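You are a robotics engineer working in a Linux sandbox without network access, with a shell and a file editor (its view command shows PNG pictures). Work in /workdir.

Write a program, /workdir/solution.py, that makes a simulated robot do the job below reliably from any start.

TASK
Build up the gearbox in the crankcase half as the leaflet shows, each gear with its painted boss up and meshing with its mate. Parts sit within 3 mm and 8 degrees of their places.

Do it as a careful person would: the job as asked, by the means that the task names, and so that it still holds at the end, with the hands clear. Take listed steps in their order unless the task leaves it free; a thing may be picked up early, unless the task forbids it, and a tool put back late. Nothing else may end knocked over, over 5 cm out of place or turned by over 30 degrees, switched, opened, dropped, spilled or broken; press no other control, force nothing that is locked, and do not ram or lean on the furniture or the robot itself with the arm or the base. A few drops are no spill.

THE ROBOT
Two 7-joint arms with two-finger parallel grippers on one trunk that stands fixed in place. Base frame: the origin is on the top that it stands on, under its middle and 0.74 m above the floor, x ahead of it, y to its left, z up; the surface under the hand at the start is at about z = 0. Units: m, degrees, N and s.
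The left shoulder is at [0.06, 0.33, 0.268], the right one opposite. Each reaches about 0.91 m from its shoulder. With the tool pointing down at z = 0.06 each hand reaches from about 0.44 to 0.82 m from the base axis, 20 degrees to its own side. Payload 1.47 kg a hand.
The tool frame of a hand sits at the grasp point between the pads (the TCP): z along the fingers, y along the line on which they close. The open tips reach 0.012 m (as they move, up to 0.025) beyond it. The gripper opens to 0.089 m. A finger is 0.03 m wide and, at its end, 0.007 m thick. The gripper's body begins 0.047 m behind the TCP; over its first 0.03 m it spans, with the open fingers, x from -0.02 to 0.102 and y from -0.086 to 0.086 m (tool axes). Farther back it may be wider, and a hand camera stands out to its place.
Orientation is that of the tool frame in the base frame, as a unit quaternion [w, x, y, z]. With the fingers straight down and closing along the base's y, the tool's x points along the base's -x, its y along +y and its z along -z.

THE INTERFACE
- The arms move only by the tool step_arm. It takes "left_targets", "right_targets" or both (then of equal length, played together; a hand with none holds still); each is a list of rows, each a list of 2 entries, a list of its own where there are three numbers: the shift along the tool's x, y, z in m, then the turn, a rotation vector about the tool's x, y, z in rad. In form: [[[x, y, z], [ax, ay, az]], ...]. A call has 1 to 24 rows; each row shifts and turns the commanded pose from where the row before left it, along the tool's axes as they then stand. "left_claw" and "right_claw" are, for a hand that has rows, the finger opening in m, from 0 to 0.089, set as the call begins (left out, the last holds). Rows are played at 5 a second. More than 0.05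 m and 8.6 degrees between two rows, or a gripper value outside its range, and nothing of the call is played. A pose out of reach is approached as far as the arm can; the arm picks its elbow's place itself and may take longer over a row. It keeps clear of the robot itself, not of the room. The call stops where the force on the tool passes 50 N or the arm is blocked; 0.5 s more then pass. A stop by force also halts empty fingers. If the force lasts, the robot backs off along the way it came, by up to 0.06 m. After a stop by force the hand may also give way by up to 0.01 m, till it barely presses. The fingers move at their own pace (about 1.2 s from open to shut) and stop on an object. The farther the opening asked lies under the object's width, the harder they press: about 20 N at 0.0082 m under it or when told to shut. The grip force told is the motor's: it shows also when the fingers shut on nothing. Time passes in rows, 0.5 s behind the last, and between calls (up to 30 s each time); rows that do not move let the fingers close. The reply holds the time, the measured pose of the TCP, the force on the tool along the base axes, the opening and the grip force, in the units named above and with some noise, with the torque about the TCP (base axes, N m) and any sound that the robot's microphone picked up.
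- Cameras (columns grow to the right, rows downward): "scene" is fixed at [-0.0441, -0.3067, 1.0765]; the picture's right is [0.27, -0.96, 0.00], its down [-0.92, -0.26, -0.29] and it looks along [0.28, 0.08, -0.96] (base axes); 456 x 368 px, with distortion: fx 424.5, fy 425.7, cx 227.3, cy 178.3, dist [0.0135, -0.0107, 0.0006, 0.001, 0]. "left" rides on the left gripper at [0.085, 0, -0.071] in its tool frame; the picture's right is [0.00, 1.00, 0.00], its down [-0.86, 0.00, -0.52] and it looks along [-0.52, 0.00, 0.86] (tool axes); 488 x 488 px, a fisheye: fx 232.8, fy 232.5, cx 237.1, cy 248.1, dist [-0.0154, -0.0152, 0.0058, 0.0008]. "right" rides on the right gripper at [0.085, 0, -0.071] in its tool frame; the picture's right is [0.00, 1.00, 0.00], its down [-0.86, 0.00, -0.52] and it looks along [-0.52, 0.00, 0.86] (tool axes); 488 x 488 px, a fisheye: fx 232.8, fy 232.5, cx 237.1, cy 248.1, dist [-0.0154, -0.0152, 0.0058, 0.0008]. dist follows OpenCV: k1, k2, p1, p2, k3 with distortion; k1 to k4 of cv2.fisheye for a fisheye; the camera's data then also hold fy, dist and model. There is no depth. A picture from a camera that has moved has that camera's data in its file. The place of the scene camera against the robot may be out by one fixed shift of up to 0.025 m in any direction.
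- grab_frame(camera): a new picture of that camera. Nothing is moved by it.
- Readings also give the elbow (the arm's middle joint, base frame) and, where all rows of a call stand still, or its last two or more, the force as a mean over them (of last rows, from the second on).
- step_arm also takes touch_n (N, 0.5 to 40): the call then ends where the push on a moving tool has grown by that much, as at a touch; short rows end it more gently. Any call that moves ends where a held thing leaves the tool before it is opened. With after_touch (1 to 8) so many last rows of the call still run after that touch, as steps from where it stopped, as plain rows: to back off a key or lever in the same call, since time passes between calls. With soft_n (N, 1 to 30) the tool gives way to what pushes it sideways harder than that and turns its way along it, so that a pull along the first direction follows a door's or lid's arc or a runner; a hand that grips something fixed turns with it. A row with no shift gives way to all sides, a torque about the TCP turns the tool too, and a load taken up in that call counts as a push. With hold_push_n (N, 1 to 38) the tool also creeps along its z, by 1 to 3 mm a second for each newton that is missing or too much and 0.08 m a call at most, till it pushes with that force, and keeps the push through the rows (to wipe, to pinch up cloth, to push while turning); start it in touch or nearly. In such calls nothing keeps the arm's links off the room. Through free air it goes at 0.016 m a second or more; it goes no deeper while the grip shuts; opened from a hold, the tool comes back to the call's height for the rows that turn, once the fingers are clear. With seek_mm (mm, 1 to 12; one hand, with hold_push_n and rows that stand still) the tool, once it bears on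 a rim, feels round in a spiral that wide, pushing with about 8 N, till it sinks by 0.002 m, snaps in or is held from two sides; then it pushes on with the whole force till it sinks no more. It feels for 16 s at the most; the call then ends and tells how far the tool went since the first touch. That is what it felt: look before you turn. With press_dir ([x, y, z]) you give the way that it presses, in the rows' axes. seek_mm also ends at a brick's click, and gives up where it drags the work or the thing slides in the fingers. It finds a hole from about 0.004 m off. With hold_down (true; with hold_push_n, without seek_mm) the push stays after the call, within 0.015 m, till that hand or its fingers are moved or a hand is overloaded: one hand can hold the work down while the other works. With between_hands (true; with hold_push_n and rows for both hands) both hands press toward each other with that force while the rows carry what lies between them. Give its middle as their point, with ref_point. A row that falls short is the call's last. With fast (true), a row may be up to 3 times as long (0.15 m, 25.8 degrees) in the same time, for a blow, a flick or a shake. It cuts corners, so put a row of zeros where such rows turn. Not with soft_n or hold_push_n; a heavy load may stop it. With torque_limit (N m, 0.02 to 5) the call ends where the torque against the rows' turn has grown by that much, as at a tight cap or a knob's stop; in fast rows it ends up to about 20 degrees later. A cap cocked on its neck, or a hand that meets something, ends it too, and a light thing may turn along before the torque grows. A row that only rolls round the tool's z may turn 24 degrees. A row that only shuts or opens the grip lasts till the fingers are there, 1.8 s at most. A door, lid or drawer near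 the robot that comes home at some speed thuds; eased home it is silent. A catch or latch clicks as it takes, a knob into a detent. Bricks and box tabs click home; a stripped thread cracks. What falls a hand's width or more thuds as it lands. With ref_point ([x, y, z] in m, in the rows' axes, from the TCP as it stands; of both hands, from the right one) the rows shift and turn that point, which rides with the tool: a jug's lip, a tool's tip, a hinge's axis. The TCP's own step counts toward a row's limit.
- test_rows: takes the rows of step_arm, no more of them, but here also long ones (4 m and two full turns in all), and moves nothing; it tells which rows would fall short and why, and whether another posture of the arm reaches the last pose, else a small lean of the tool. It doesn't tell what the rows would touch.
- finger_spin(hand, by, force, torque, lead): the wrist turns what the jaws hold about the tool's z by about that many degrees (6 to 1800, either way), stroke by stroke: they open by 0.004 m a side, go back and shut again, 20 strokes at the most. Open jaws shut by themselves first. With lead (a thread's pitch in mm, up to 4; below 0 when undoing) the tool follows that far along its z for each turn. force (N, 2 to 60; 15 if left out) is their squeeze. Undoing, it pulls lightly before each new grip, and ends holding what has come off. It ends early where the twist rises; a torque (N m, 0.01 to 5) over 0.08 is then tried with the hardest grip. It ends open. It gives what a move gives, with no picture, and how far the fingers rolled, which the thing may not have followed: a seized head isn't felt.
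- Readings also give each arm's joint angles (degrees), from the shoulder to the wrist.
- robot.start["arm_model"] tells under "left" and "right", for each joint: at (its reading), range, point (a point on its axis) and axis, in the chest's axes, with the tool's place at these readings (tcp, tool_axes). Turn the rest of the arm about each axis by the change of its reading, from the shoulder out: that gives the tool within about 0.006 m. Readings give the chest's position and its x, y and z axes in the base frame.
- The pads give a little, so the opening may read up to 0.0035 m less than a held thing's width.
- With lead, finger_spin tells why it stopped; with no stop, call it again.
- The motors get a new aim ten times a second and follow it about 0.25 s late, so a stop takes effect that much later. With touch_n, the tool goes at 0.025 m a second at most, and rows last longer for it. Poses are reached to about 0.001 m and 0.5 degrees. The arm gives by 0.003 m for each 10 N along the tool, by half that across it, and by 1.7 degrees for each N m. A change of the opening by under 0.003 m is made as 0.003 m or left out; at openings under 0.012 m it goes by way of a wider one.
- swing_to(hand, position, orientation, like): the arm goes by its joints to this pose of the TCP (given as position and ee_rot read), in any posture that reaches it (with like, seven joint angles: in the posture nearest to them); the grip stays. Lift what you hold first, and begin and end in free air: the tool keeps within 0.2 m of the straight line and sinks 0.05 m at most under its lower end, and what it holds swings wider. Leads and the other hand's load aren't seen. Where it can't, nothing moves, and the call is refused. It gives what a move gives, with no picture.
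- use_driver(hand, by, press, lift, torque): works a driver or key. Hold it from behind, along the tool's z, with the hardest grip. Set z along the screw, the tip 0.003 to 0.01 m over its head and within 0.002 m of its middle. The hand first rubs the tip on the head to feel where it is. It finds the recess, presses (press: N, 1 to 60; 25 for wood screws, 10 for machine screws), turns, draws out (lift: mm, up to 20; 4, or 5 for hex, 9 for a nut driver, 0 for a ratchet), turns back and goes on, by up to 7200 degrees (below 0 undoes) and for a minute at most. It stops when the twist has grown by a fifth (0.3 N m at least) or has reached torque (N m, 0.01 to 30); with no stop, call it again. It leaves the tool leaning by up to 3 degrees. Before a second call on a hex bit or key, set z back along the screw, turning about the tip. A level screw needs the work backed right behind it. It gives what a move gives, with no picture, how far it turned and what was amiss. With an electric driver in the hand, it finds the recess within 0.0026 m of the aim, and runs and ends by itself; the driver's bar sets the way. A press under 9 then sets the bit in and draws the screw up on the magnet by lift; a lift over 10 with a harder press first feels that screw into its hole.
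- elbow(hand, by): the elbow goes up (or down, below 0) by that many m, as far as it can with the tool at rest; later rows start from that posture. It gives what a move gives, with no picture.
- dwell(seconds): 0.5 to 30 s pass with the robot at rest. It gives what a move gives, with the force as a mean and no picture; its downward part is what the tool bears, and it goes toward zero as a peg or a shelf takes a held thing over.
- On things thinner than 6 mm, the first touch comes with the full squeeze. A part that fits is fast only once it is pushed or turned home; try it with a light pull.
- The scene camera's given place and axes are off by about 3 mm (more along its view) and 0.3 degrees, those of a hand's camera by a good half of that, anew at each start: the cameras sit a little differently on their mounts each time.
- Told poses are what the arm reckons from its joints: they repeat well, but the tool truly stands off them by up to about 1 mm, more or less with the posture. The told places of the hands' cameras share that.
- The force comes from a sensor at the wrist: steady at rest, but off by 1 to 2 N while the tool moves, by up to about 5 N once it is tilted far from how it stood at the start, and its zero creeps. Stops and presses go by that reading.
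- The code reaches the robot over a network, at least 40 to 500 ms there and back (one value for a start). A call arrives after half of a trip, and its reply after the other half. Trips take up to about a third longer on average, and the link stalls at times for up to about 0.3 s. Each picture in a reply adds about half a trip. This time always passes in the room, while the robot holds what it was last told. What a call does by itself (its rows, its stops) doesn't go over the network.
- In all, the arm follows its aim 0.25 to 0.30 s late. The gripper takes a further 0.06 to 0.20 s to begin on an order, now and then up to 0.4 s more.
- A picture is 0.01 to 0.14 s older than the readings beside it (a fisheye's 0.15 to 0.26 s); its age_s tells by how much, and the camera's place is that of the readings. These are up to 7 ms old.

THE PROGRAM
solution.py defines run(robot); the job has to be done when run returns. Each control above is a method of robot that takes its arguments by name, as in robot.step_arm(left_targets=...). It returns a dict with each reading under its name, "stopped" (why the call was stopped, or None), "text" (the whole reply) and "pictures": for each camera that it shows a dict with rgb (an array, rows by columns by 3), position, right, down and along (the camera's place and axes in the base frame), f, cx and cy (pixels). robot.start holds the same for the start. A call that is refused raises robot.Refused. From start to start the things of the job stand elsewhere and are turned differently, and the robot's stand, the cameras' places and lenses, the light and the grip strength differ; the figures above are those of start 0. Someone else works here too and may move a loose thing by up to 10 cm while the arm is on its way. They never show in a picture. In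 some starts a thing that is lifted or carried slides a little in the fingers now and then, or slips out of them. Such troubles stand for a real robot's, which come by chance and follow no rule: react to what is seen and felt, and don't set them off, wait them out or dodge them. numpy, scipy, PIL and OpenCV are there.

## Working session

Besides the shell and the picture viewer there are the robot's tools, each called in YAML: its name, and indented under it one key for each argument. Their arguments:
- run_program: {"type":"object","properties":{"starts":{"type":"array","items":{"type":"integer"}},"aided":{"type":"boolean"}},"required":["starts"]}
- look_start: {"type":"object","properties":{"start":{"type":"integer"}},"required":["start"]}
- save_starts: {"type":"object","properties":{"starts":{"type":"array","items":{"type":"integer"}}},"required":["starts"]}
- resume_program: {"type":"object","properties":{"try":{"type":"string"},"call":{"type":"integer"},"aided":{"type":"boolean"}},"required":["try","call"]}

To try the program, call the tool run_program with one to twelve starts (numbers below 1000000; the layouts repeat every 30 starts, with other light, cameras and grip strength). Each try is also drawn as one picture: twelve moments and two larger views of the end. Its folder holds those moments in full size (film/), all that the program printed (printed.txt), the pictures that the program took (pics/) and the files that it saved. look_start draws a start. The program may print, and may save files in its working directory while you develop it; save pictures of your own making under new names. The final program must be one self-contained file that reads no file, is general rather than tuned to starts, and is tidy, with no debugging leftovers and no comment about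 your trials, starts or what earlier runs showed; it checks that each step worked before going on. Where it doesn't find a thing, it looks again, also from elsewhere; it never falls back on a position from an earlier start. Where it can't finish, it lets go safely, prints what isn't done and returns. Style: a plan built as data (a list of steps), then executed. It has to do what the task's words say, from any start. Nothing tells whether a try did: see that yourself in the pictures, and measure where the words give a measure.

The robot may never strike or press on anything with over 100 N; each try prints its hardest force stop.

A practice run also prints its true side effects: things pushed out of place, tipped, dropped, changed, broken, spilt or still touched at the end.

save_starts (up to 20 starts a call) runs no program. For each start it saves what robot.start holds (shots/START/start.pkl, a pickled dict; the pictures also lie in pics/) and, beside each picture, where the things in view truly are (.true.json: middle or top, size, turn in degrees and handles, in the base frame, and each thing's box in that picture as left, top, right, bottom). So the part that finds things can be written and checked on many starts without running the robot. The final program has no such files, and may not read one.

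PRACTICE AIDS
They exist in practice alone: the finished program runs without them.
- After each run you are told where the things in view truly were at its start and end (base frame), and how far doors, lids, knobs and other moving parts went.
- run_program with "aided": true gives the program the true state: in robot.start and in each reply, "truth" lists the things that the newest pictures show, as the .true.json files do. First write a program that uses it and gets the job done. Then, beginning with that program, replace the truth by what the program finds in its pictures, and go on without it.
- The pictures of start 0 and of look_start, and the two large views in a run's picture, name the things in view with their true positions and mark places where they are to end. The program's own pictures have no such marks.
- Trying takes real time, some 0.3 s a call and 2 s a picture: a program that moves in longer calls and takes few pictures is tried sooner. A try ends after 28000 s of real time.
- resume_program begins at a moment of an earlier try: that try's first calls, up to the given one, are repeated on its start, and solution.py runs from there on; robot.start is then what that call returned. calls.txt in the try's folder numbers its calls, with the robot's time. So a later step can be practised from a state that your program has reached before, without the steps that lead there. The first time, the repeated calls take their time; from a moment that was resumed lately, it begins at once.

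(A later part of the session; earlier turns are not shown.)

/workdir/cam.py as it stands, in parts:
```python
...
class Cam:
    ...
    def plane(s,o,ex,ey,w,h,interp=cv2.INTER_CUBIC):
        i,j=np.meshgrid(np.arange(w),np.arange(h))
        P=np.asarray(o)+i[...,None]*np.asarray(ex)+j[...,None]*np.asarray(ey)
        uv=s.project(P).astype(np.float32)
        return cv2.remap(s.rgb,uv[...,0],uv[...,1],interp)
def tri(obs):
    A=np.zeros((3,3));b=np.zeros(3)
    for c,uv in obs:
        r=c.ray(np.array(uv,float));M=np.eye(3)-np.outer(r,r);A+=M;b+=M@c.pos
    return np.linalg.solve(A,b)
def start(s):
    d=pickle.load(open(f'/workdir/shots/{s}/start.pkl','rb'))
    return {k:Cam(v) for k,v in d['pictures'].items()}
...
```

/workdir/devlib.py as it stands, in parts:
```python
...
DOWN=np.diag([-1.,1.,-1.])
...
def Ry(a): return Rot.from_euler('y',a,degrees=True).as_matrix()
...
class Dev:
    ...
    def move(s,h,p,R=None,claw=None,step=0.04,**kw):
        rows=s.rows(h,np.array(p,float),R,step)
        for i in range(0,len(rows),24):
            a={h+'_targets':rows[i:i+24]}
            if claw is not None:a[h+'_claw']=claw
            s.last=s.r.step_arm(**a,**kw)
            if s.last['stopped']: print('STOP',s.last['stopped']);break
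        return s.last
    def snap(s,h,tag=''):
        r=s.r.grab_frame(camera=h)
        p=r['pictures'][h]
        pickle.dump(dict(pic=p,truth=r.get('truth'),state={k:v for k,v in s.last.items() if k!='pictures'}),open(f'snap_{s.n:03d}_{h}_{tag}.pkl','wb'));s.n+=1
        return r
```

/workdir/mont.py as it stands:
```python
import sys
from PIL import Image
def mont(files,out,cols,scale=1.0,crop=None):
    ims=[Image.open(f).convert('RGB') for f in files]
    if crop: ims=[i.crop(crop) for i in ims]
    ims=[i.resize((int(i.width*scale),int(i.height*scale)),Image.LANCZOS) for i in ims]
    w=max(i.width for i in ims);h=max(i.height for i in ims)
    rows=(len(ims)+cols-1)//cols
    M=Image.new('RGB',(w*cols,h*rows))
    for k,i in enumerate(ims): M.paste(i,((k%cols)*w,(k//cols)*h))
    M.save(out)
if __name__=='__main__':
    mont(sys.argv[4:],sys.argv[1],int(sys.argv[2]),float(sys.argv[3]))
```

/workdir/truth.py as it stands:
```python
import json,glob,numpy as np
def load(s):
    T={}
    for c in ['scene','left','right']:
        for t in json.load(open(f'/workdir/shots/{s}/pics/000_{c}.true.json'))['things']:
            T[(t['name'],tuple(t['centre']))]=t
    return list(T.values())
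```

View /workdir/v/a.png

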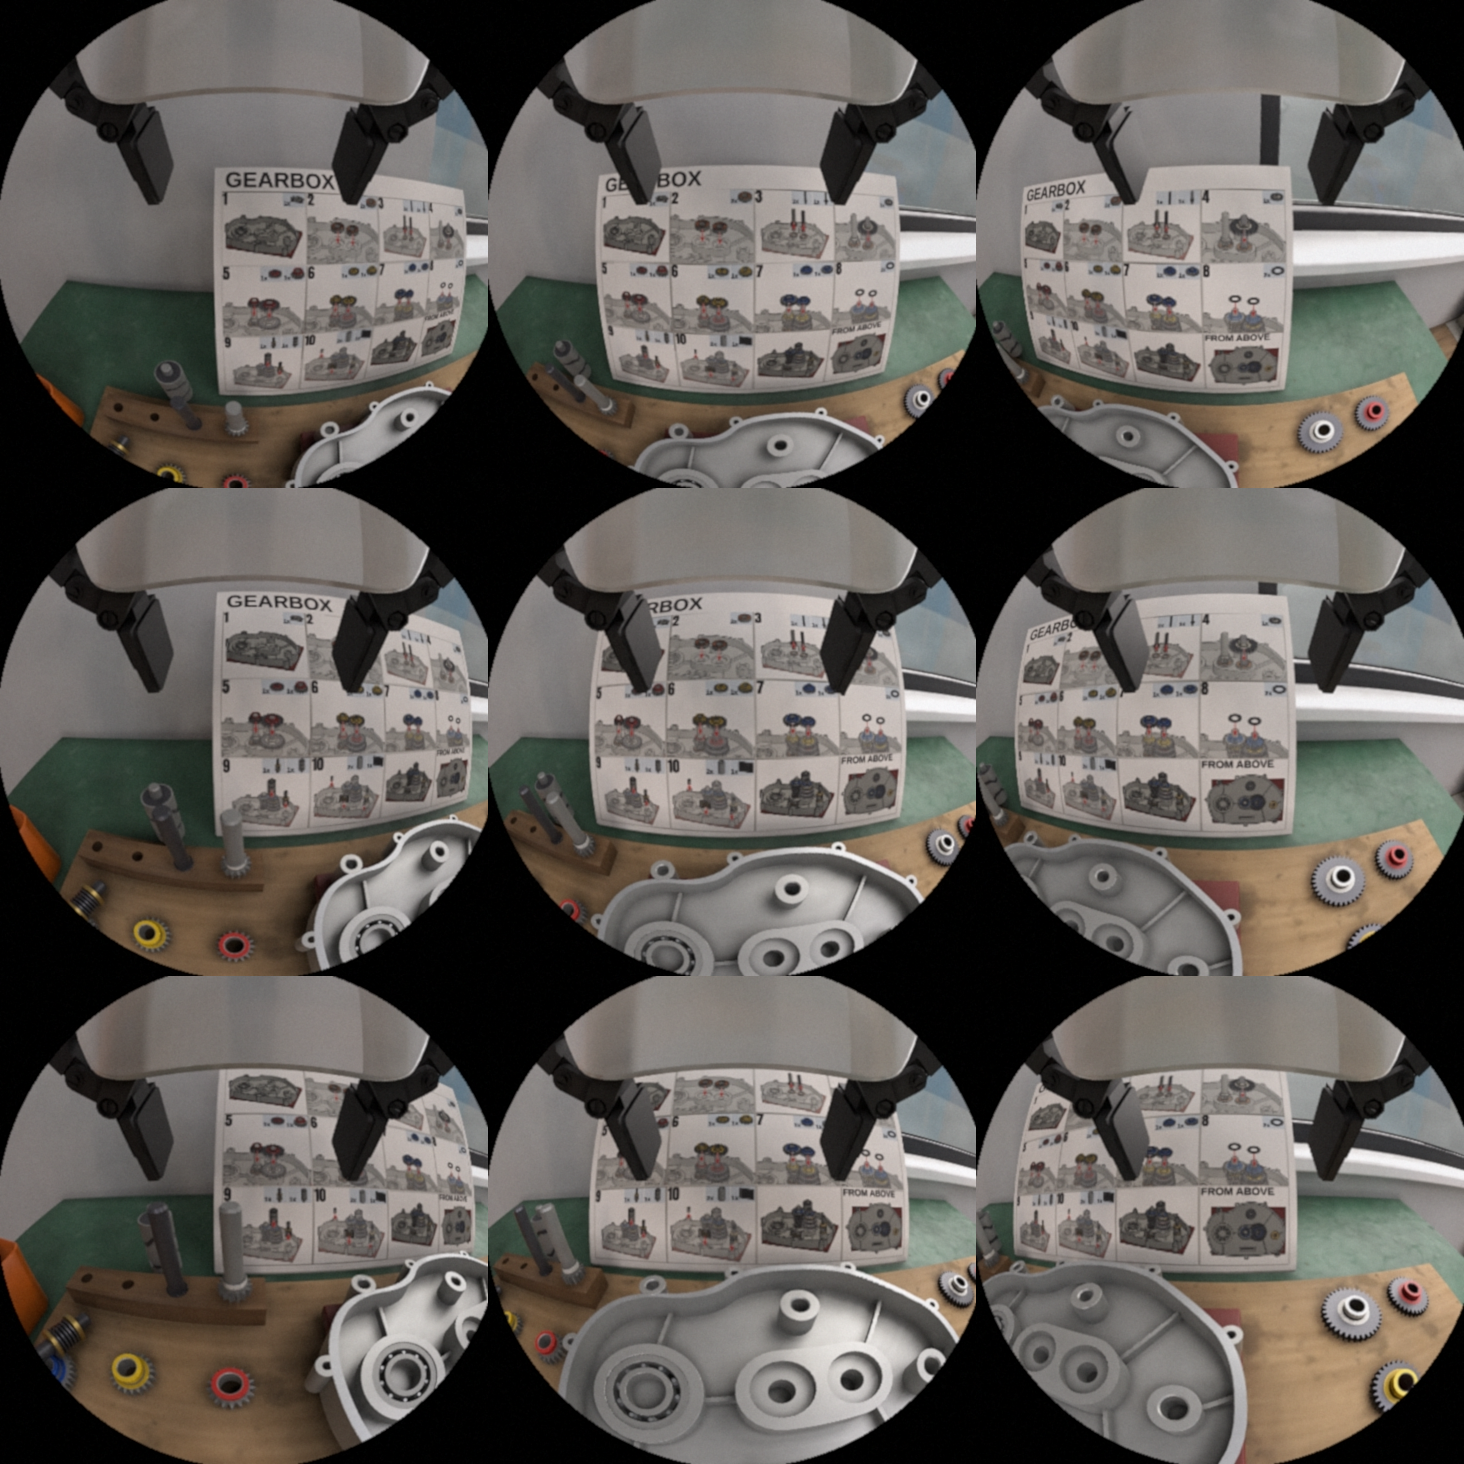

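```bash
cd /workdir; cat >> cam.py <<'E'
def snaps(run):
    import glob
    out=[]
    for f in sorted(glob.glob(f'/workdir/runs/{run}/snap*.pkl')):
        d=pickle.load(open(f,'rb'));c=Cam(d['pic']);c.truth=d.get('truth');c.state=d.get('state');c.name=f.split('/')[-1][5:-4];out.append(c)
    return out
E
python3 - <<'E'
from cam import *
C=snaps('004_start9')
def O(x,y):
    j,i=x//488,y//488
    return (C[3*j+i],(487-x%488,487-y%488))
print('TL',tri([O(215,168),O(598,175),O(1024,187),O(218,592)]))
print('TR',tri([O(462,189),O(895,174),O(1288,166),O(1287,596)]))
print('BL',tri([O(220,393),O(611,386),O(216,835),O(599,823)]))
print('BR',tri([O(885,377),O(1284,390),O(902,816),O(1293,834),O(1297,1271)]))
E
```

```text
TL [0.67365179 0.16199106 0.26324008]
TR [ 0.67605043 -0.25954113  0.26542831]
BL [0.51851204 0.15919225 0.0036031 ]
BR [ 0.51552382 -0.25800811  0.00948357]
```

```bash
cd /workdir; cat devlib.py > solution.py; cat >> solution.py <<'E'
def run(robot):
    d=Dev(robot)
    r=d.move('right',[0.38,-0.42,0.33],DOWN)
    o=np.array([0.467,0.21,0.005]);u=np.array([0.521,0,0.854]);n=np.array([-0.854,0,0.521])
    R=Ry(-55)@DOWN
    d.move('left',[0.45,0.10,0.33],R)
    for s,cols in ((0.225,range(4)),(0.135,range(3,-1,-1)),(0.075,range(4))):
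        for j in cols:
            y=-0.058-0.101*j
            if s<0.1 and j==0: y-=0.025
            cam=o+u*s+np.array([0,y,0])+n*0.115
            p=cam-R@np.array([0.085,0,-0.071])
            r=d.move('left',p,R)
            r=d.move('left',p,R)
            print(p,r['left_position'],r['left_ee_rot'],r['left_joint angles'],r['time_s'])
            r=d.snap('left')
E
```

```text
(no output)
```

run_program:
  starts: [3]
  aided: true

```text
start 3: the program ran to its end; ended at 41 s after 38 calls; force stops 0; side effects: none; picture: runs/005_start3/film.png
truly, at the start (base frame, m): shaft bearing middle [0.09, 0.003, 0.006], turned -155.0 degrees; shaft bearing middle [0.162, -0.014, 0.018], turned 85.0 degrees; main shaft middle [0.446, 0.349, 0.064], turned 27.0 degrees; lay shaft middle [0.411, 0.235, 0.065], turned -90.0 degrees; white marked lay gear middle [0.398, -0.23, 0.02], turned -90.0 degrees; red marked main gear middle [0.467, 0.292, 0.008], turned -89.0 degrees; red marked lay gear middle [0.443, -0.323, 0.02], turned 117.0 degrees; yellow marked main gear middle [0.345, 0.327, 0.02], turned -27.0 degrees; yellow marked lay gear middle [0.308, -0.23, 0.02], turned -90.0 degrees; blue marked main gear middle [0.254, 0.347, 0.02], turned -107.0 degrees; blue marked lay gear middle [0.288, -0.348, 0.02], turned 76.0 degrees; thrust washer middle [0.248, 0.19, 0.021], turned -90.0 degrees; thrust washer middle [0.248, 0.25, 0.021], turned -90.0 degrees; shift drum middle [0.298, 0.208, 0.058], turned 36.0 degrees; kick start spindle middle [0.285, 0.283, 0.056], turned -21.0 degrees; oil strainer middle [0.193, -0.23, 0.029], turned -90.0 degrees
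truly, at the end (base frame, m): shaft bearing middle [0.09, 0.003, 0.006], turned -155.0 degrees; shaft bearing middle [0.162, -0.014, 0.018], turned 85.0 degrees; main shaft middle [0.446, 0.349, 0.064], turned 27.0 degrees; lay shaft middle [0.411, 0.235, 0.065], turned -90.0 degrees; white marked lay gear middle [0.398, -0.23, 0.02], turned -90.0 degrees; red marked main gear middle [0.467, 0.292, 0.008], turned -89.0 degrees; red marked lay gear middle [0.443, -0.323, 0.02], turned 117.0 degrees; yellow marked main gear middle [0.345, 0.327, 0.02], turned -27.0 degrees; yellow marked lay gear middle [0.308, -0.23, 0.02], turned -90.0 degrees; blue marked main gear middle [0.254, 0.347, 0.02], turned -107.0 degrees; blue marked lay gear middle [0.288, -0.348, 0.02], turned 76.0 degrees; thrust washer middle [0.248, 0.19, 0.021], turned -90.0 degrees; thrust washer middle [0.248, 0.25, 0.021], turned -90.0 degrees; shift drum middle [0.298, 0.208, 0.058], turned 36.0 degrees; kick start spindle middle [0.285, 0.283, 0.056], turned -21.0 degrees; oil strainer middle [0.193, -0.23, 0.029], turned -90.0 degrees
[0.59292879 0.152      0.285969  ] [0.5919, 0.152, 0.2858] [0.464, 0.002, 0.886, 0.001] [-10.7, -6.4, 26.5, 130.7, -83.9, 11.2, -85.0] 6.8
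[0.59292879 0.051      0.285969  ] [0.5932, 0.0509, 0.2854] [0.459, -0.002, 0.889, 0.0] [-2.6, 2.9, 34.5, 121.1, -78.5, 27.2, -84.2] 9.7
[ 0.59292879 -0.05        0.285969  ] [0.5924, -0.0495, 0.2856] [0.46, 0.002, 0.888, 0.0] [5.7, 17.0, 41.8, 106.9, -80.8, 44.4, -82.7] 12.5
[ 0.59292879 -0.151       0.285969  ] [0.5928, -0.1516, 0.2858] [0.462, 0.002, 0.887, 0.001] [21.5, 33.1, 40.9, 86.7, -83.7, 58.7, -84.8] 15.5
[ 0.54603879 -0.151       0.209109  ] [0.5458, -0.1509, 0.2086] [0.461, 0.002, 0.887, 0.001] [24.2, 32.7, 38.6, 97.7, -89.3, 57.9, -71.3] 18.4
[ 0.54603879 -0.05        0.209109  ] [0.5458, -0.0483, 0.2091] [0.462, -0.001, 0.887, 0.0] [10.5, 17.4, 39.3, 116.8, -90.9, 45.4, -66.3] 23.0
[0.54603879 0.051      0.209109  ] [0.5463, 0.0505, 0.2096] [0.46, -0.001, 0.888, -0.001] [1.3, 3.6, 34.2, 130.2, -95.6, 29.8, -62.9] 26.1
[0.54603879 0.152      0.209109  ] [0.5467, 0.151, 0.2096] [0.465, -0.002, 0.885, 0.0] [-5.6, -5.4, 25.8, 137.9, -111.6, 16.4, -53.7] 29.0
[0.51477879 0.127      0.157869  ] [0.5154, 0.1263, 0.1579] [0.461, 0.001, 0.887, 0.002] [-1.5, -1.2, 29.4, 141.9, -117.2, 25.2, -43.1] 31.6
[0.51477879 0.051      0.157869  ] [0.5155, 0.0507, 0.1578] [0.462, -0.002, 0.887, -0.001] [4.7, 6.6, 34.4, 135.1, -105.2, 34.8, -50.0] 34.4
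[ 0.51477879 -0.05        0.157869  ] [0.5144, -0.0509, 0.1571] [0.462, 0.001, 0.887, -0.002] [12.5, 20.7, 40.3, 121.4, -97.9, 48.9, -56.3] 37.2
[ 0.51477879 -0.151       0.157869  ] [0.5153, -0.1509, 0.1578] [0.463, 0.002, 0.886, 0.0] [25.1, 35.3, 39.9, 102.8, -95.0, 60.5, -62.4] 40.1
```

```bash
cd /workdir; python3 - <<'E'
from cam import *
C=snaps('005_start3')
o=np.array([0.467,0.21,0.005]);u=np.array([0.521,0,0.854])
order=[0,1,2,3,7,6,5,4,8,9,10,11]
ims=[]
px=0.00018
for k,i in enumerate(order):
    r,j=divmod(k,4)
    top=[0.28,0.195,0.108][r]
    ims.append(C[i].plane(o+u*top+np.array([0,-0.001-0.101*j,0]),[0,-px,0],-u*px,640,560))
Image.fromarray(np.vstack([np.hstack(ims[0:3]),np.hstack(ims[3:6])])).save('v/a.png')
Image.fromarray(np.vstack([np.hstack(ims[6:9]),np.hstack(ims[9:12])])).save('v/b.png')
E
```

```text
(no output)
```

View /workdir/v/a.png

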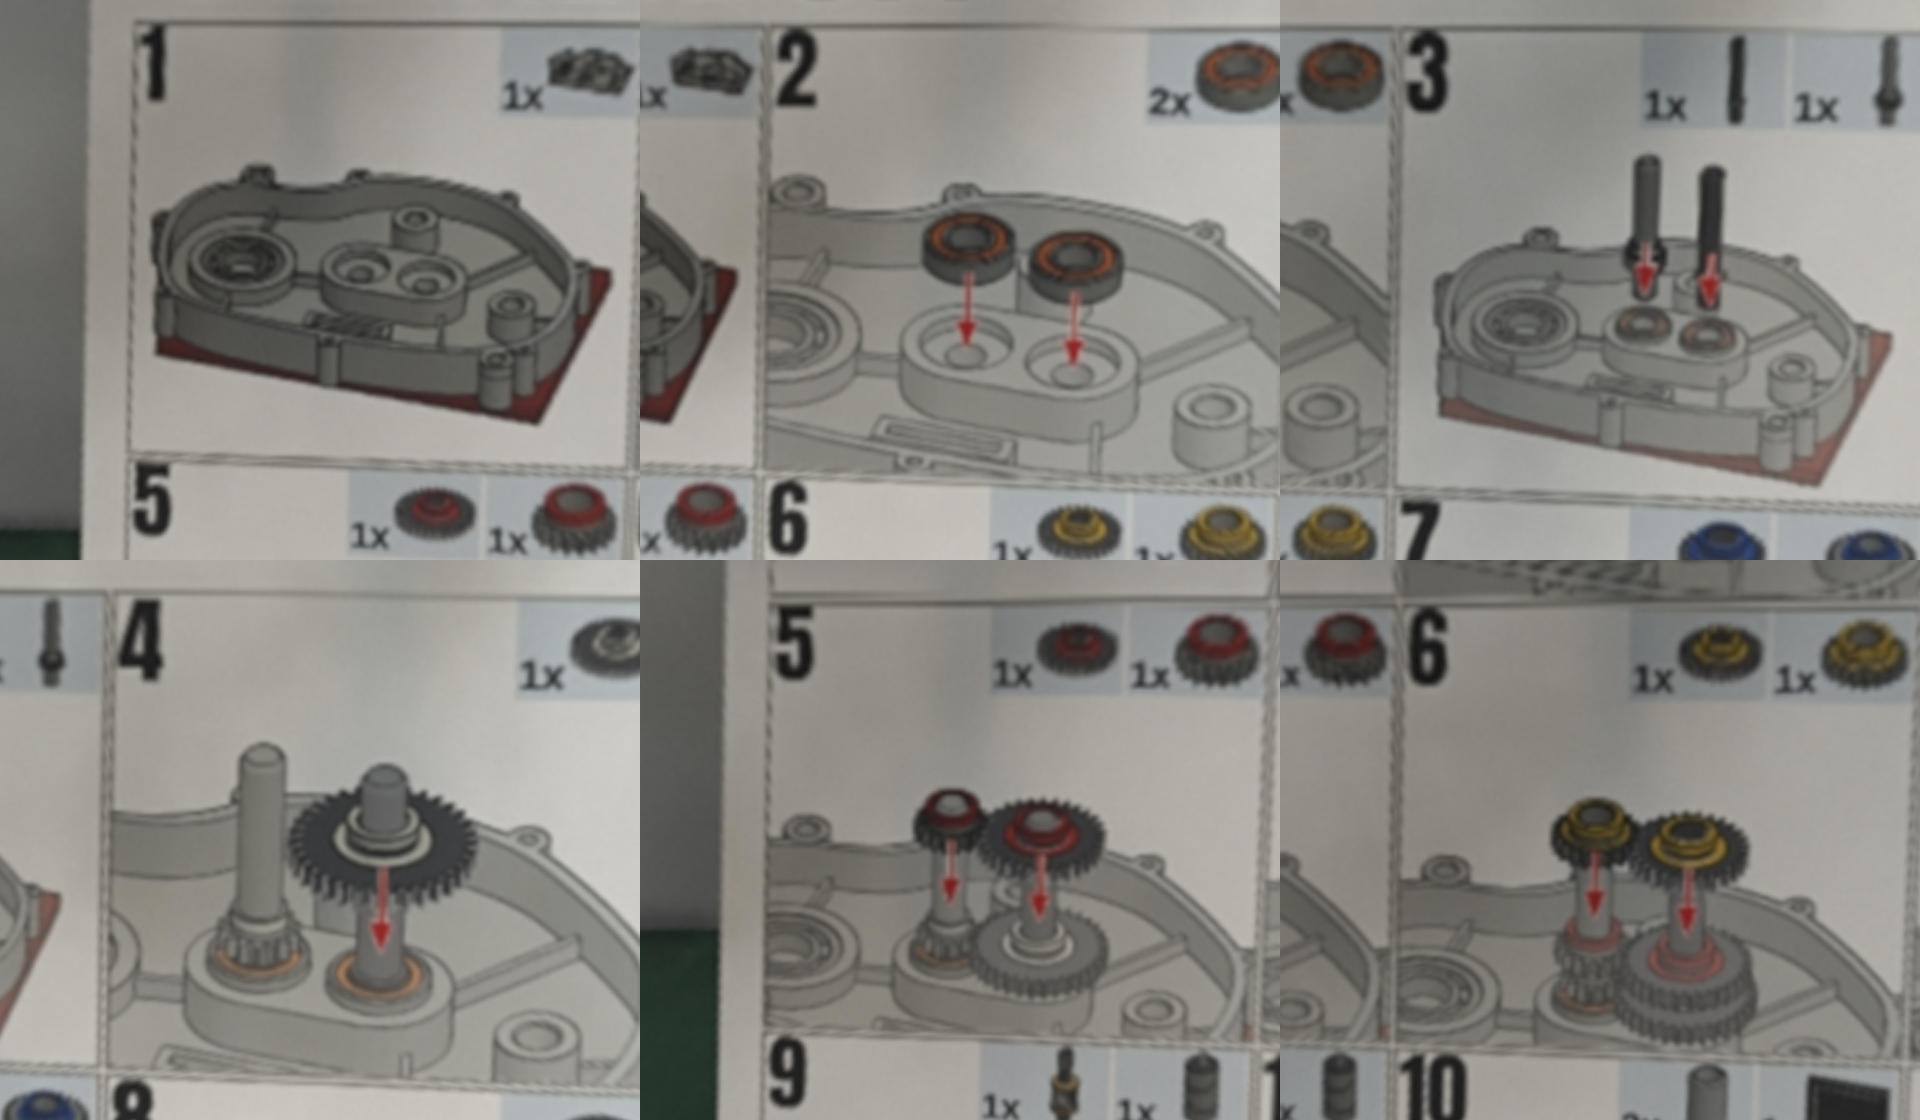

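View /workdir/v/b.png

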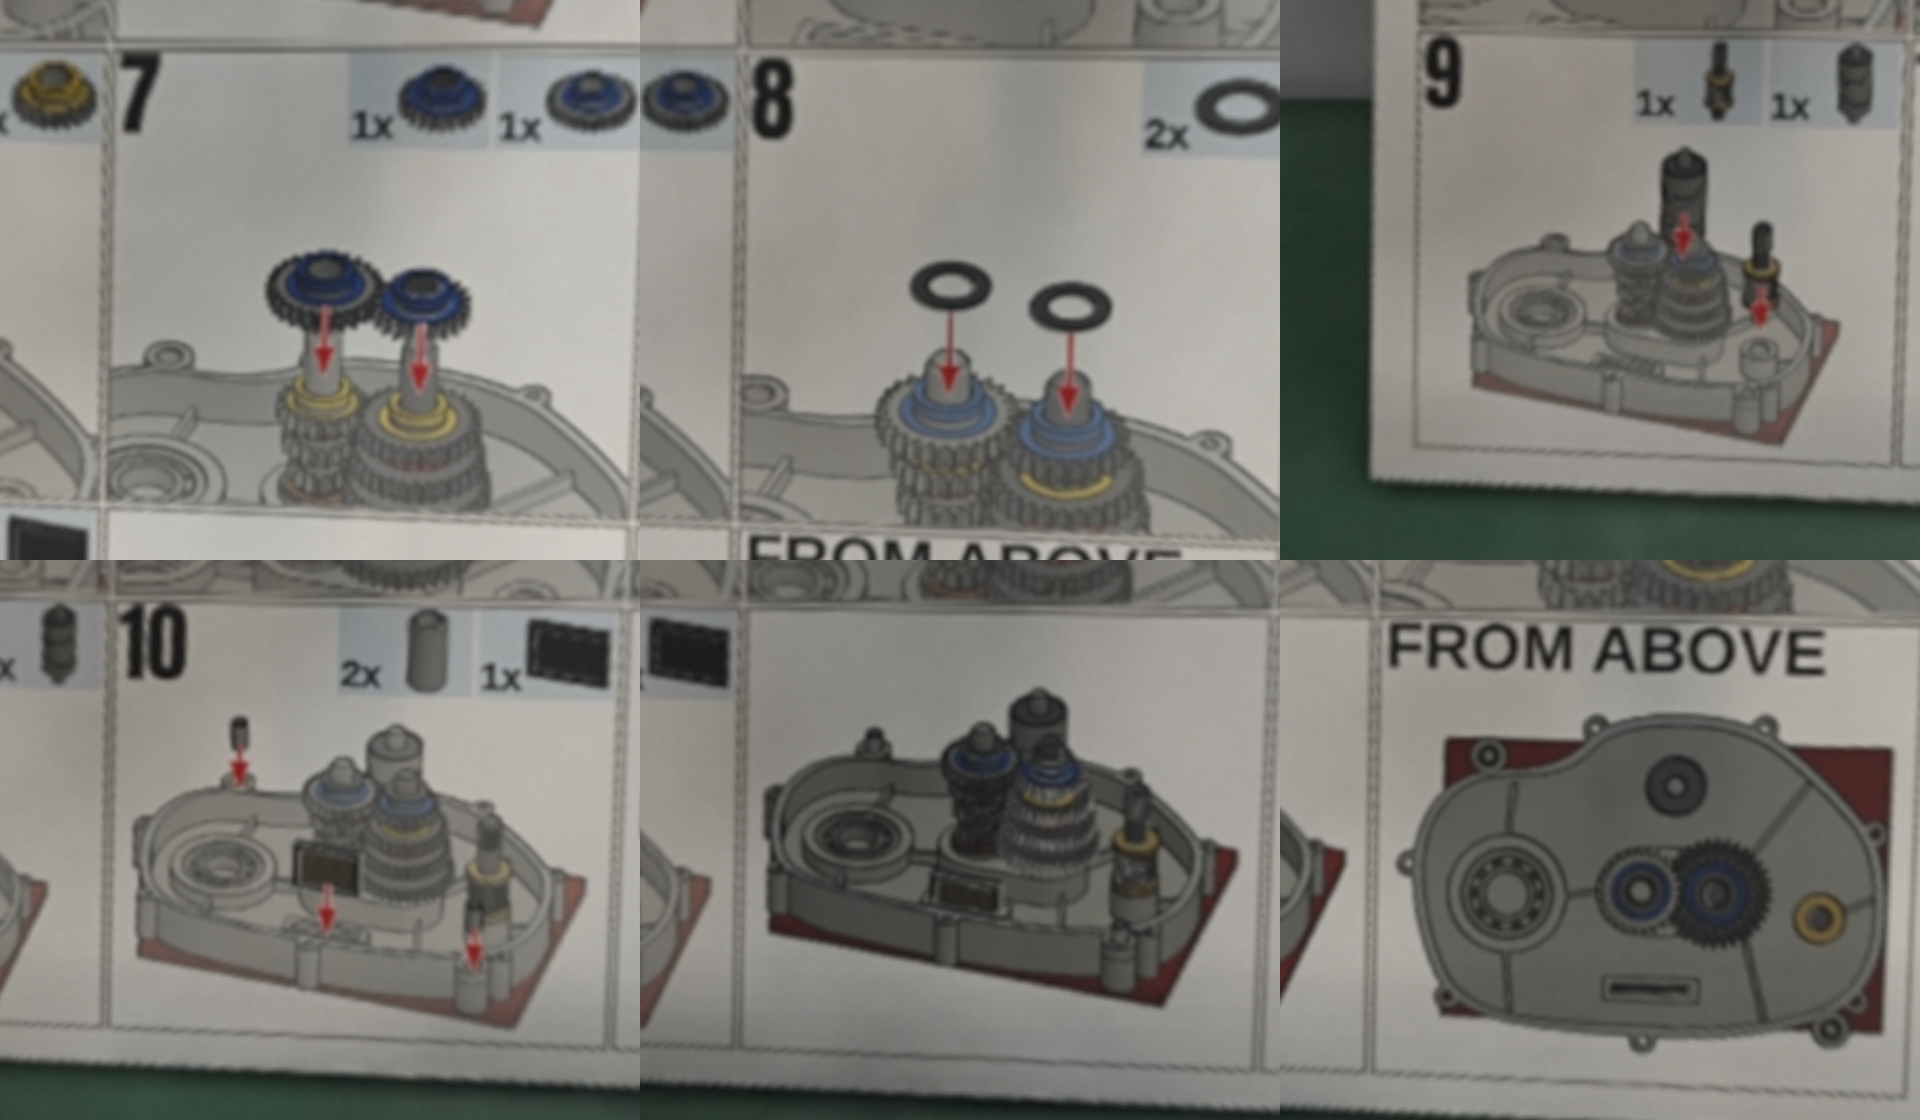

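```bash
cd /workdir
cat devlib.py > solution.py; cat >> solution.py <<'E'
def run(robot):
    d=Dev(robot)
    r=d.move('right',[0.38,-0.42,0.33],DOWN)
    def look(h,cam,R,tag=''):
        p=np.array(cam)-R@np.array([0.085,0,-0.071])
        d.move(h,p,R);r=d.move(h,p,R)
        print(p,r[h+'_position'],r[h+'_joint angles'],r['time_s'])
        d.snap(h,tag)
    look('left',[0.32,0.0,0.26],Ry(15)@DOWN)
    for c in ([0.32,-0.02,0.17],[0.25,-0.02,0.17],[0.25,0.08,0.17],[0.35,0.08,0.17],[0.35,-0.11,0.17],[0.24,-0.11,0.17]):
        look('left',c,DOWN)
    look('left',[0.24,-0.05,0.25],DOWN)
    look('left',[0.12,0.0,0.20],DOWN)
    look('left',[0.12,0.0,0.12],DOWN)
    look('left',[0.15,0.05,0.25],DOWN)
    look('left',[0.18,0.25,0.22],DOWN)
    look('left',[0.28,0.28,0.22],DOWN)
    look('left',[0.33,0.32,0.22],DOWN)
    look('left',[0.33,0.32,0.36],DOWN)
    look('right',[0.3,-0.3,0.25],DOWN)
    look('right',[0.3,-0.25,0.13],DOWN)
    look('right',[0.39,-0.28,0.13],DOWN)
    look('right',[0.2,-0.3,0.15],DOWN)
E
```

```text
(no output)
```

run_program:
  starts: [3]
  aided: true

```text
start 3: the program ran to its end; ended at 60 s after 58 calls; force stops 0; side effects: none; picture: runs/006_start3/film.png
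truly, at the start (base frame, m): shaft bearing middle [0.09, 0.003, 0.006], turned -155.0 degrees; shaft bearing middle [0.162, -0.014, 0.018], turned 85.0 degrees; main shaft middle [0.446, 0.349, 0.064], turned 27.0 degrees; lay shaft middle [0.411, 0.235, 0.065], turned -90.0 degrees; white marked lay gear middle [0.398, -0.23, 0.02], turned -90.0 degrees; red marked main gear middle [0.467, 0.292, 0.008], turned -89.0 degrees; red marked lay gear middle [0.443, -0.323, 0.02], turned 117.0 degrees; yellow marked main gear middle [0.345, 0.327, 0.02], turned -27.0 degrees; yellow marked lay gear middle [0.308, -0.23, 0.02], turned -90.0 degrees; blue marked main gear middle [0.254, 0.347, 0.02], turned -107.0 degrees; blue marked lay gear middle [0.288, -0.348, 0.02], turned 76.0 degrees; thrust washer middle [0.248, 0.19, 0.021], turned -90.0 degrees; thrust washer middle [0.248, 0.25, 0.021], turned -90.0 degrees; shift drum middle [0.298, 0.208, 0.058], turned 36.0 degrees; kick start spindle middle [0.285, 0.283, 0.056], turned -21.0 degrees; oil strainer middle [0.193, -0.23, 0.029], turned -90.0 degrees
truly, at the end (base frame, m): shaft bearing middle [0.09, 0.003, 0.006], turned -155.0 degrees; shaft bearing middle [0.162, -0.014, 0.018], turned 85.0 degrees; main shaft middle [0.446, 0.349, 0.064], turned 27.0 degrees; lay shaft middle [0.411, 0.235, 0.065], turned -90.0 degrees; white marked lay gear middle [0.398, -0.23, 0.02], turned -90.0 degrees; red marked main gear middle [0.467, 0.292, 0.008], turned -89.0 degrees; red marked lay gear middle [0.443, -0.323, 0.02], turned 117.0 degrees; yellow marked main gear middle [0.345, 0.327, 0.02], turned -27.0 degrees; yellow marked lay gear middle [0.308, -0.23, 0.02], turned -90.0 degrees; blue marked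 main gear middle [0.254, 0.347, 0.02], turned -107.0 degrees; blue marked lay gear middle [0.288, -0.348, 0.02], turned 76.0 degrees; thrust washer middle [0.248, 0.19, 0.021], turned -90.0 degrees; thrust washer middle [0.248, 0.25, 0.021], turned -90.0 degrees; shift drum middle [0.298, 0.208, 0.058], turned 36.0 degrees; kick start spindle middle [0.285, 0.283, 0.056], turned -21.0 degrees; oil strainer middle [0.193, -0.23, 0.029], turned -90.0 degrees
[0.38372754 0.         0.16941965] [0.3841, 0.0007, 0.1704] [32.1, 10.7, 9.3, 112.5, 9.0, 68.6, -142.9] 4.7
[ 0.405 -0.02   0.099] [0.4048, -0.0203, 0.0987] [36.6, 14.3, 9.1, 122.0, -3.3, 43.8, -132.1] 7.4
[ 0.335 -0.02   0.099] [0.3348, -0.0209, 0.0994] [39.5, 6.8, 12.5, 132.2, -2.3, 41.2, -126.3] 10.2
[0.335 0.08  0.099] [0.3354, 0.08, 0.0992] [34.0, -6.1, 8.3, 147.4, 1.4, 38.7, -138.7] 13.2
[0.435 0.08  0.099] [0.434, 0.0796, 0.0991] [29.3, 7.4, 4.5, 131.1, -0.8, 41.6, -145.7] 16.2
[ 0.435 -0.11   0.099] [0.4351, -0.1098, 0.0989] [43.4, 28.6, 7.0, 100.6, -3.9, 50.7, -127.8] 19.6
[ 0.325 -0.11   0.099] [0.3247, -0.11, 0.0999] [48.3, 18.0, 11.1, 116.6, -4.3, 45.9, -118.4] 22.4
[ 0.325 -0.05   0.179] [0.3248, -0.0499, 0.1795] [44.1, 1.9, 11.1, 123.1, -0.4, 55.0, -124.5] 25.4
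[0.205 0.    0.129] [0.2052, 0.0001, 0.1289] [49.5, -12.4, 16.8, 147.2, 5.1, 45.3, -117.7] 28.5
[0.205 0.    0.049] [0.2049, 0.0008, 0.048] [48.2, 0.3, 18.0, 151.7, 0.0, 27.9, -113.7] 31.2
[0.235 0.05  0.179] [0.2354, 0.0493, 0.1793] [48.8, -24.3, 8.8, 148.7, 4.5, 55.4, -125.7] 34.3
[0.265 0.25  0.149] [0.2658, 0.2498, 0.1495] [33.0, -51.0, -12.0, 169.2, -11.0, 61.8, -149.5] 37.8
[0.365 0.28  0.149] [0.3643, 0.2791, 0.1486] [32.5, -27.9, -23.2, 155.2, -13.4, 51.6, -160.0] 40.8
[0.415 0.32  0.149] [0.4142, 0.3194, 0.1488] [32.1, -18.5, -30.0, 147.4, -12.2, 49.0, -168.2] 43.7
[0.415 0.32  0.289] [0.4157, 0.3198, 0.2888] [32.2, -26.6, -25.1, 129.7, -11.4, 75.2, -167.7] 46.8
[ 0.385 -0.3    0.179] [0.3849, -0.3, 0.1797] [71.2, -49.7, -57.9, 146.1, -42.4, 71.8, -139.3] 50.1
[ 0.385 -0.25   0.059] [0.3847, -0.2502, 0.0585] [91.8, -32.8, -83.6, 152.6, -50.8, 44.2, -129.2] 53.2
[ 0.475 -0.28   0.059] [0.4746, -0.2802, 0.0591] [109.1, -35.6, -102.6, 136.0, -50.0, 47.5, -137.5] 56.3
[ 0.285 -0.3    0.079] [0.286, -0.3006, 0.0791] [54.0, -54.2, -58.4, 171.0, -53.0, 59.6, -135.2] 59.6
```

```bash
cd /workdir; cat >> cam.py <<'E'
def sheet(ims,out,cols,labels=None):
    h=max(i.shape[0] for i in ims);w=max(i.shape[1] for i in ims);rows=(len(ims)+cols-1)//cols
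    M=np.zeros((h*rows,w*cols,3),np.uint8)
    for k,i in enumerate(ims):
        if i.ndim==2:i=np.dstack([i]*3)
        i=np.ascontiguousarray(i).copy()
        if labels is not None: cv2.putText(i,str(labels[k]),(3,14),0,0.45,(255,255,0),1,cv2.LINE_AA)
        M[k//cols*h:k//cols*h+i.shape[0],k%cols*w:k%cols*w+i.shape[1]]=i
    Image.fromarray(M).save('/workdir/v/'+out+'.png')
E
python3 - <<'E'
from cam import *
C=snaps('006_start3')
sheet([c.rgb[:360] for c in C],'a',4,[c.name for c in C])
E
```

```text
(no output)
```

View /workdir/v/a.png

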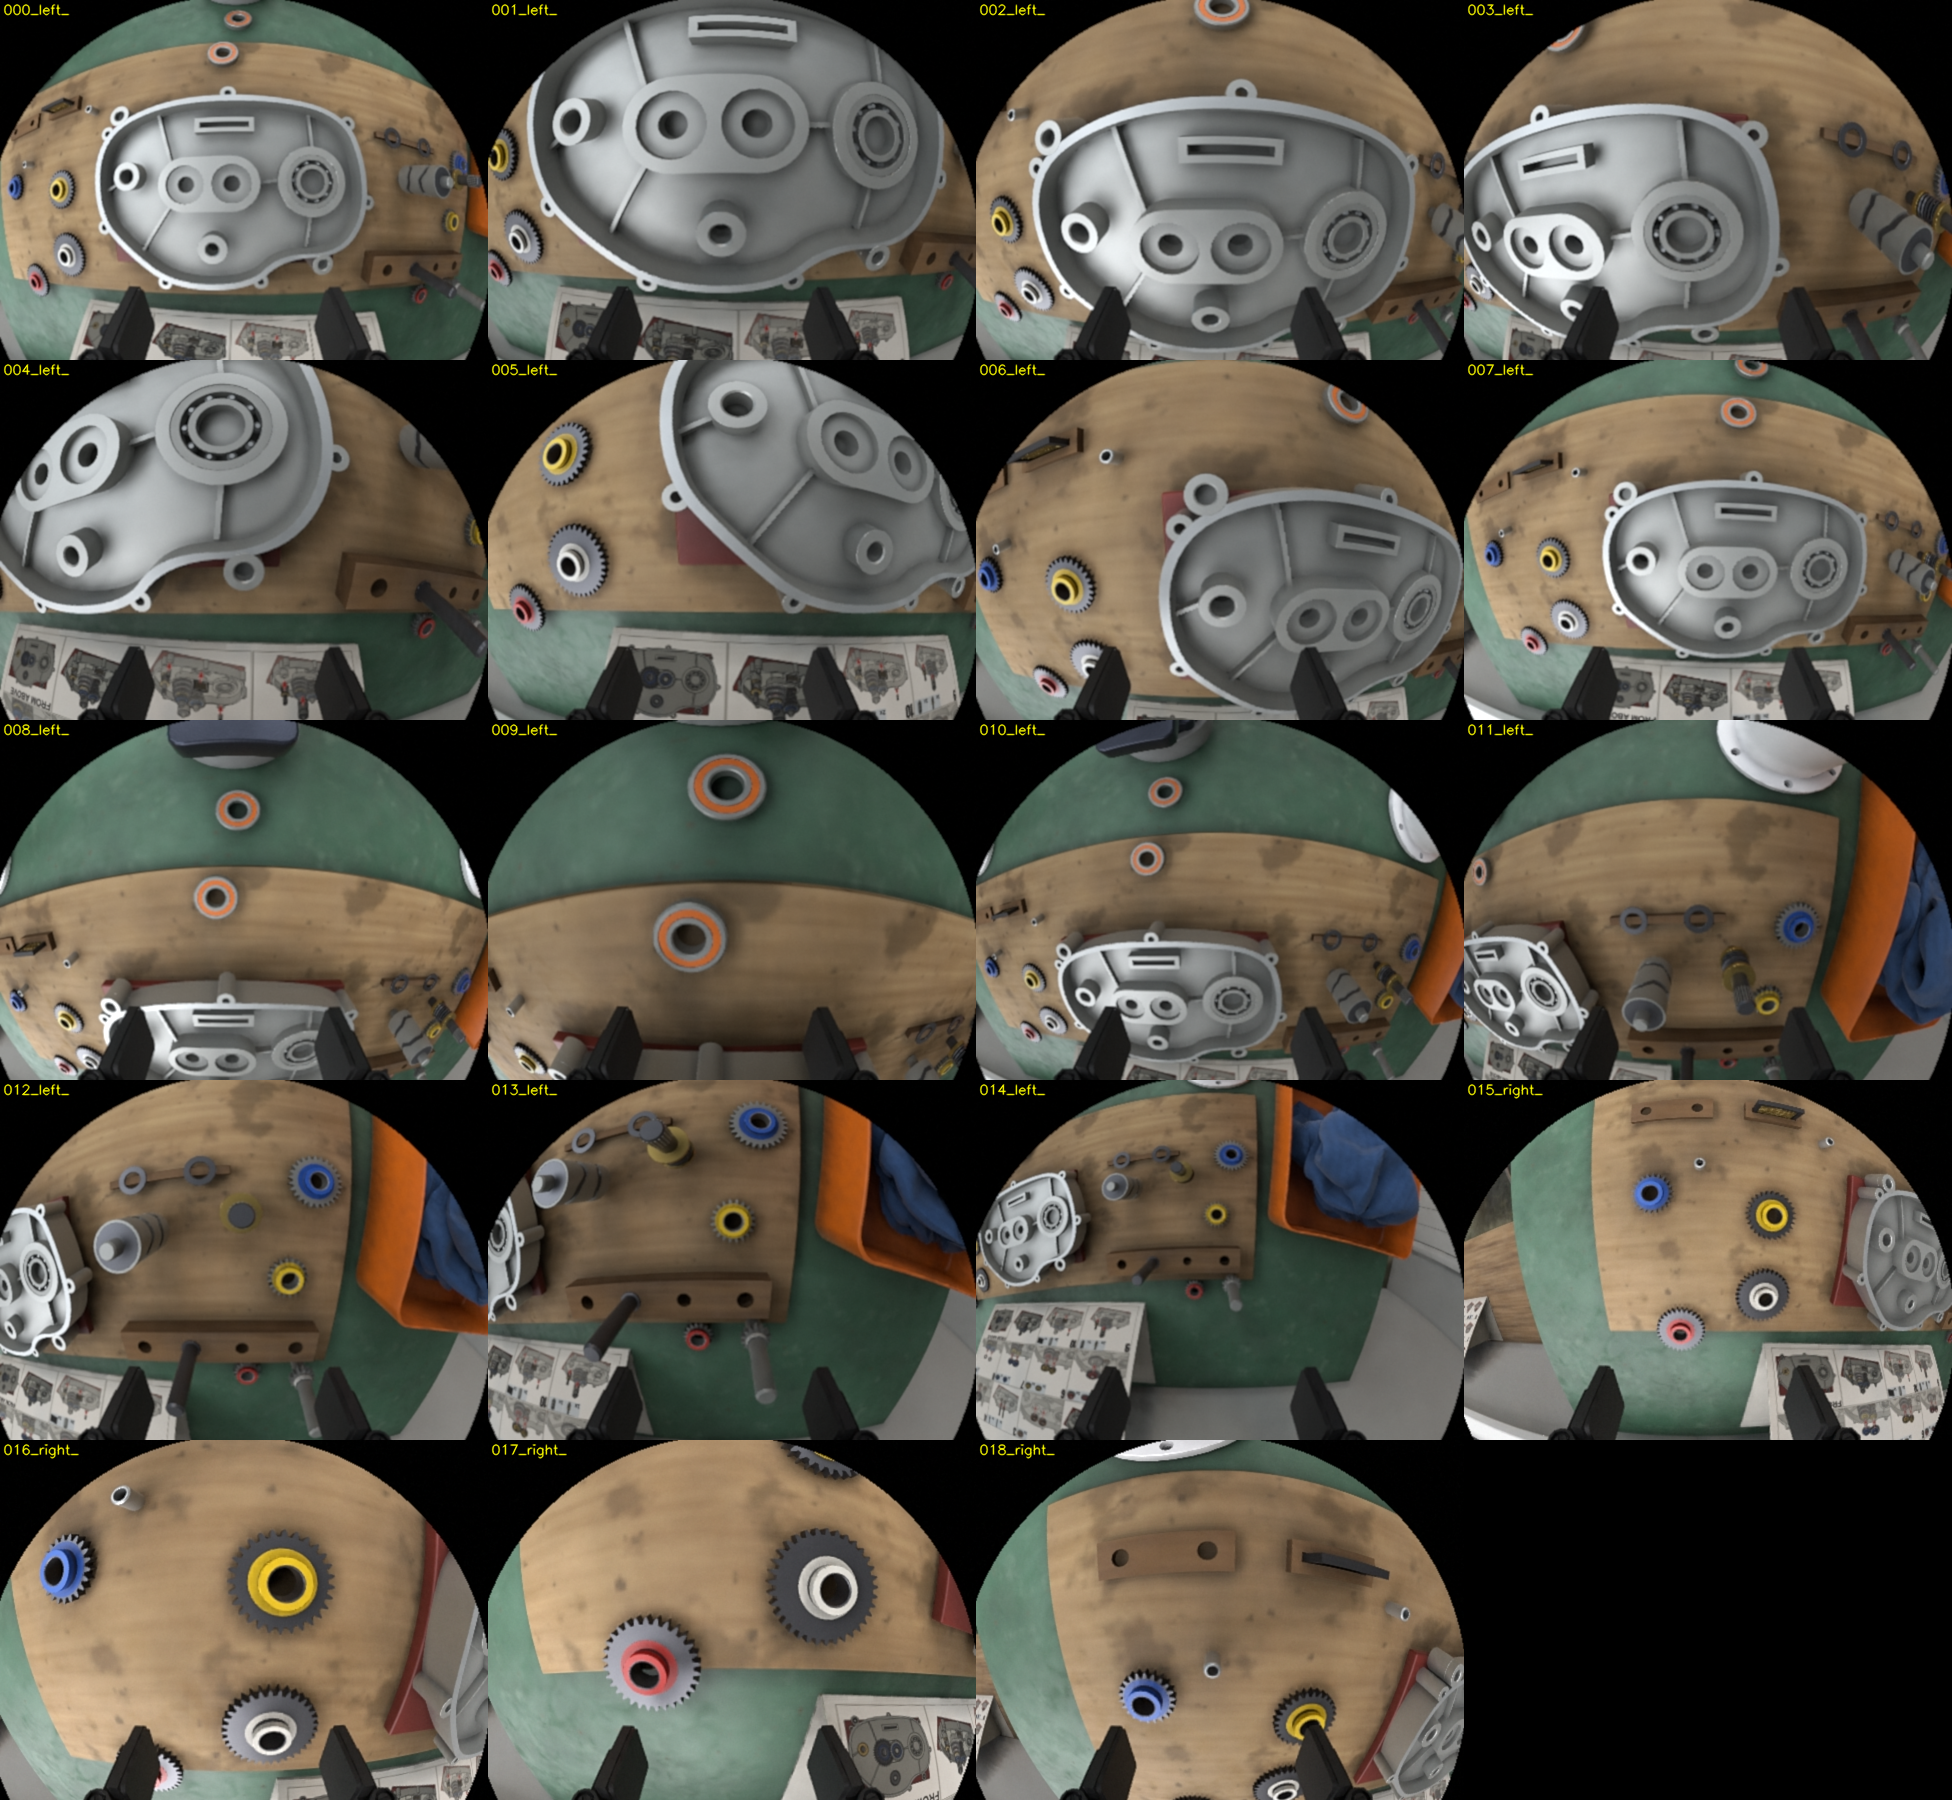

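```bash
cd /workdir; cat >> cam.py <<'E'
def topview(c,x0,x1,y0,y1,z,px):
    "picture up = +x, right = -y"
    return c.plane([x1,y1,z],[0,-px,0],[-px,0,0],int(round((y1-y0)/px)),int(round((x1-x0)/px)))
def grid(im,x0,x1,y0,y1,px,step=0.02):
    im=im.copy()
    for x in np.arange(np.ceil(x0/step)*step,x1,step):
        r=int(round((x1-x)/px));cv2.line(im,(0,r),(8,r),(0,255,0));cv2.putText(im,f'{x*1000:.0f}',(10,r+4),0,0.4,(0,255,0))
    for y in np.arange(np.ceil(y0/step)*step,y1,step):
        r=int(round((y1-y)/px));cv2.line(im,(r,0),(r,8),(0,255,0));cv2.putText(im,f'{y*1000:.0f}',(r-10,22),0,0.4,(0,255,0))
    return im
E
python3 - <<'E'
from cam import *
C=snaps('006_start3')
def O(x,y):
    j,i=x//488,y//360
    return (C[4*i+j],(x%488,y%360))
np.set_printoptions(precision=4,suppress=True)
print('drum boss',tri([O(212,248),O(720,235),O(1210,319),O(71,555),O(874,552),O(1727,628)]))
print('kick boss',tri([O(126,176),O(570,121),O(1079,232),O(737,404),O(1221,606),O(1640,561)]))
print('lug near',tri([O(120,115),O(1047,137),O(1206,494),O(1625,493)]))
print('lug far',tri([O(322,265),O(876,257),O(1705,334),O(243,573)]))
print('crank',tri([O(313,183),O(876,132),O(1348,239),O(1687,232),O(222,425)]))
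print('slot',tri([O(225,124),O(742,24),O(1231,150),O(1367,541),O(1746,512)]))
print('twin',tri([O(209,184),O(712,124),O(1204,247),O(1336,621),O(1727,573)]))
sheet([grid(topview(C[0],.19,.45,-.16,.18,.055,.00025),.19,.45,-.16,.18,.00025)],'a',1)
E
```

```text
drum boss [ 0.3804 -0.0225  0.0556]
kick boss [ 0.3084 -0.1045  0.0548]
lug near [ 0.2456 -0.1121  0.0578]
lug far [0.3961 0.0838 0.0574]
crank [0.3167 0.0727 0.0445]
slot [ 0.2648 -0.011   0.0484]
twin [ 0.3215 -0.0253  0.0523]
```

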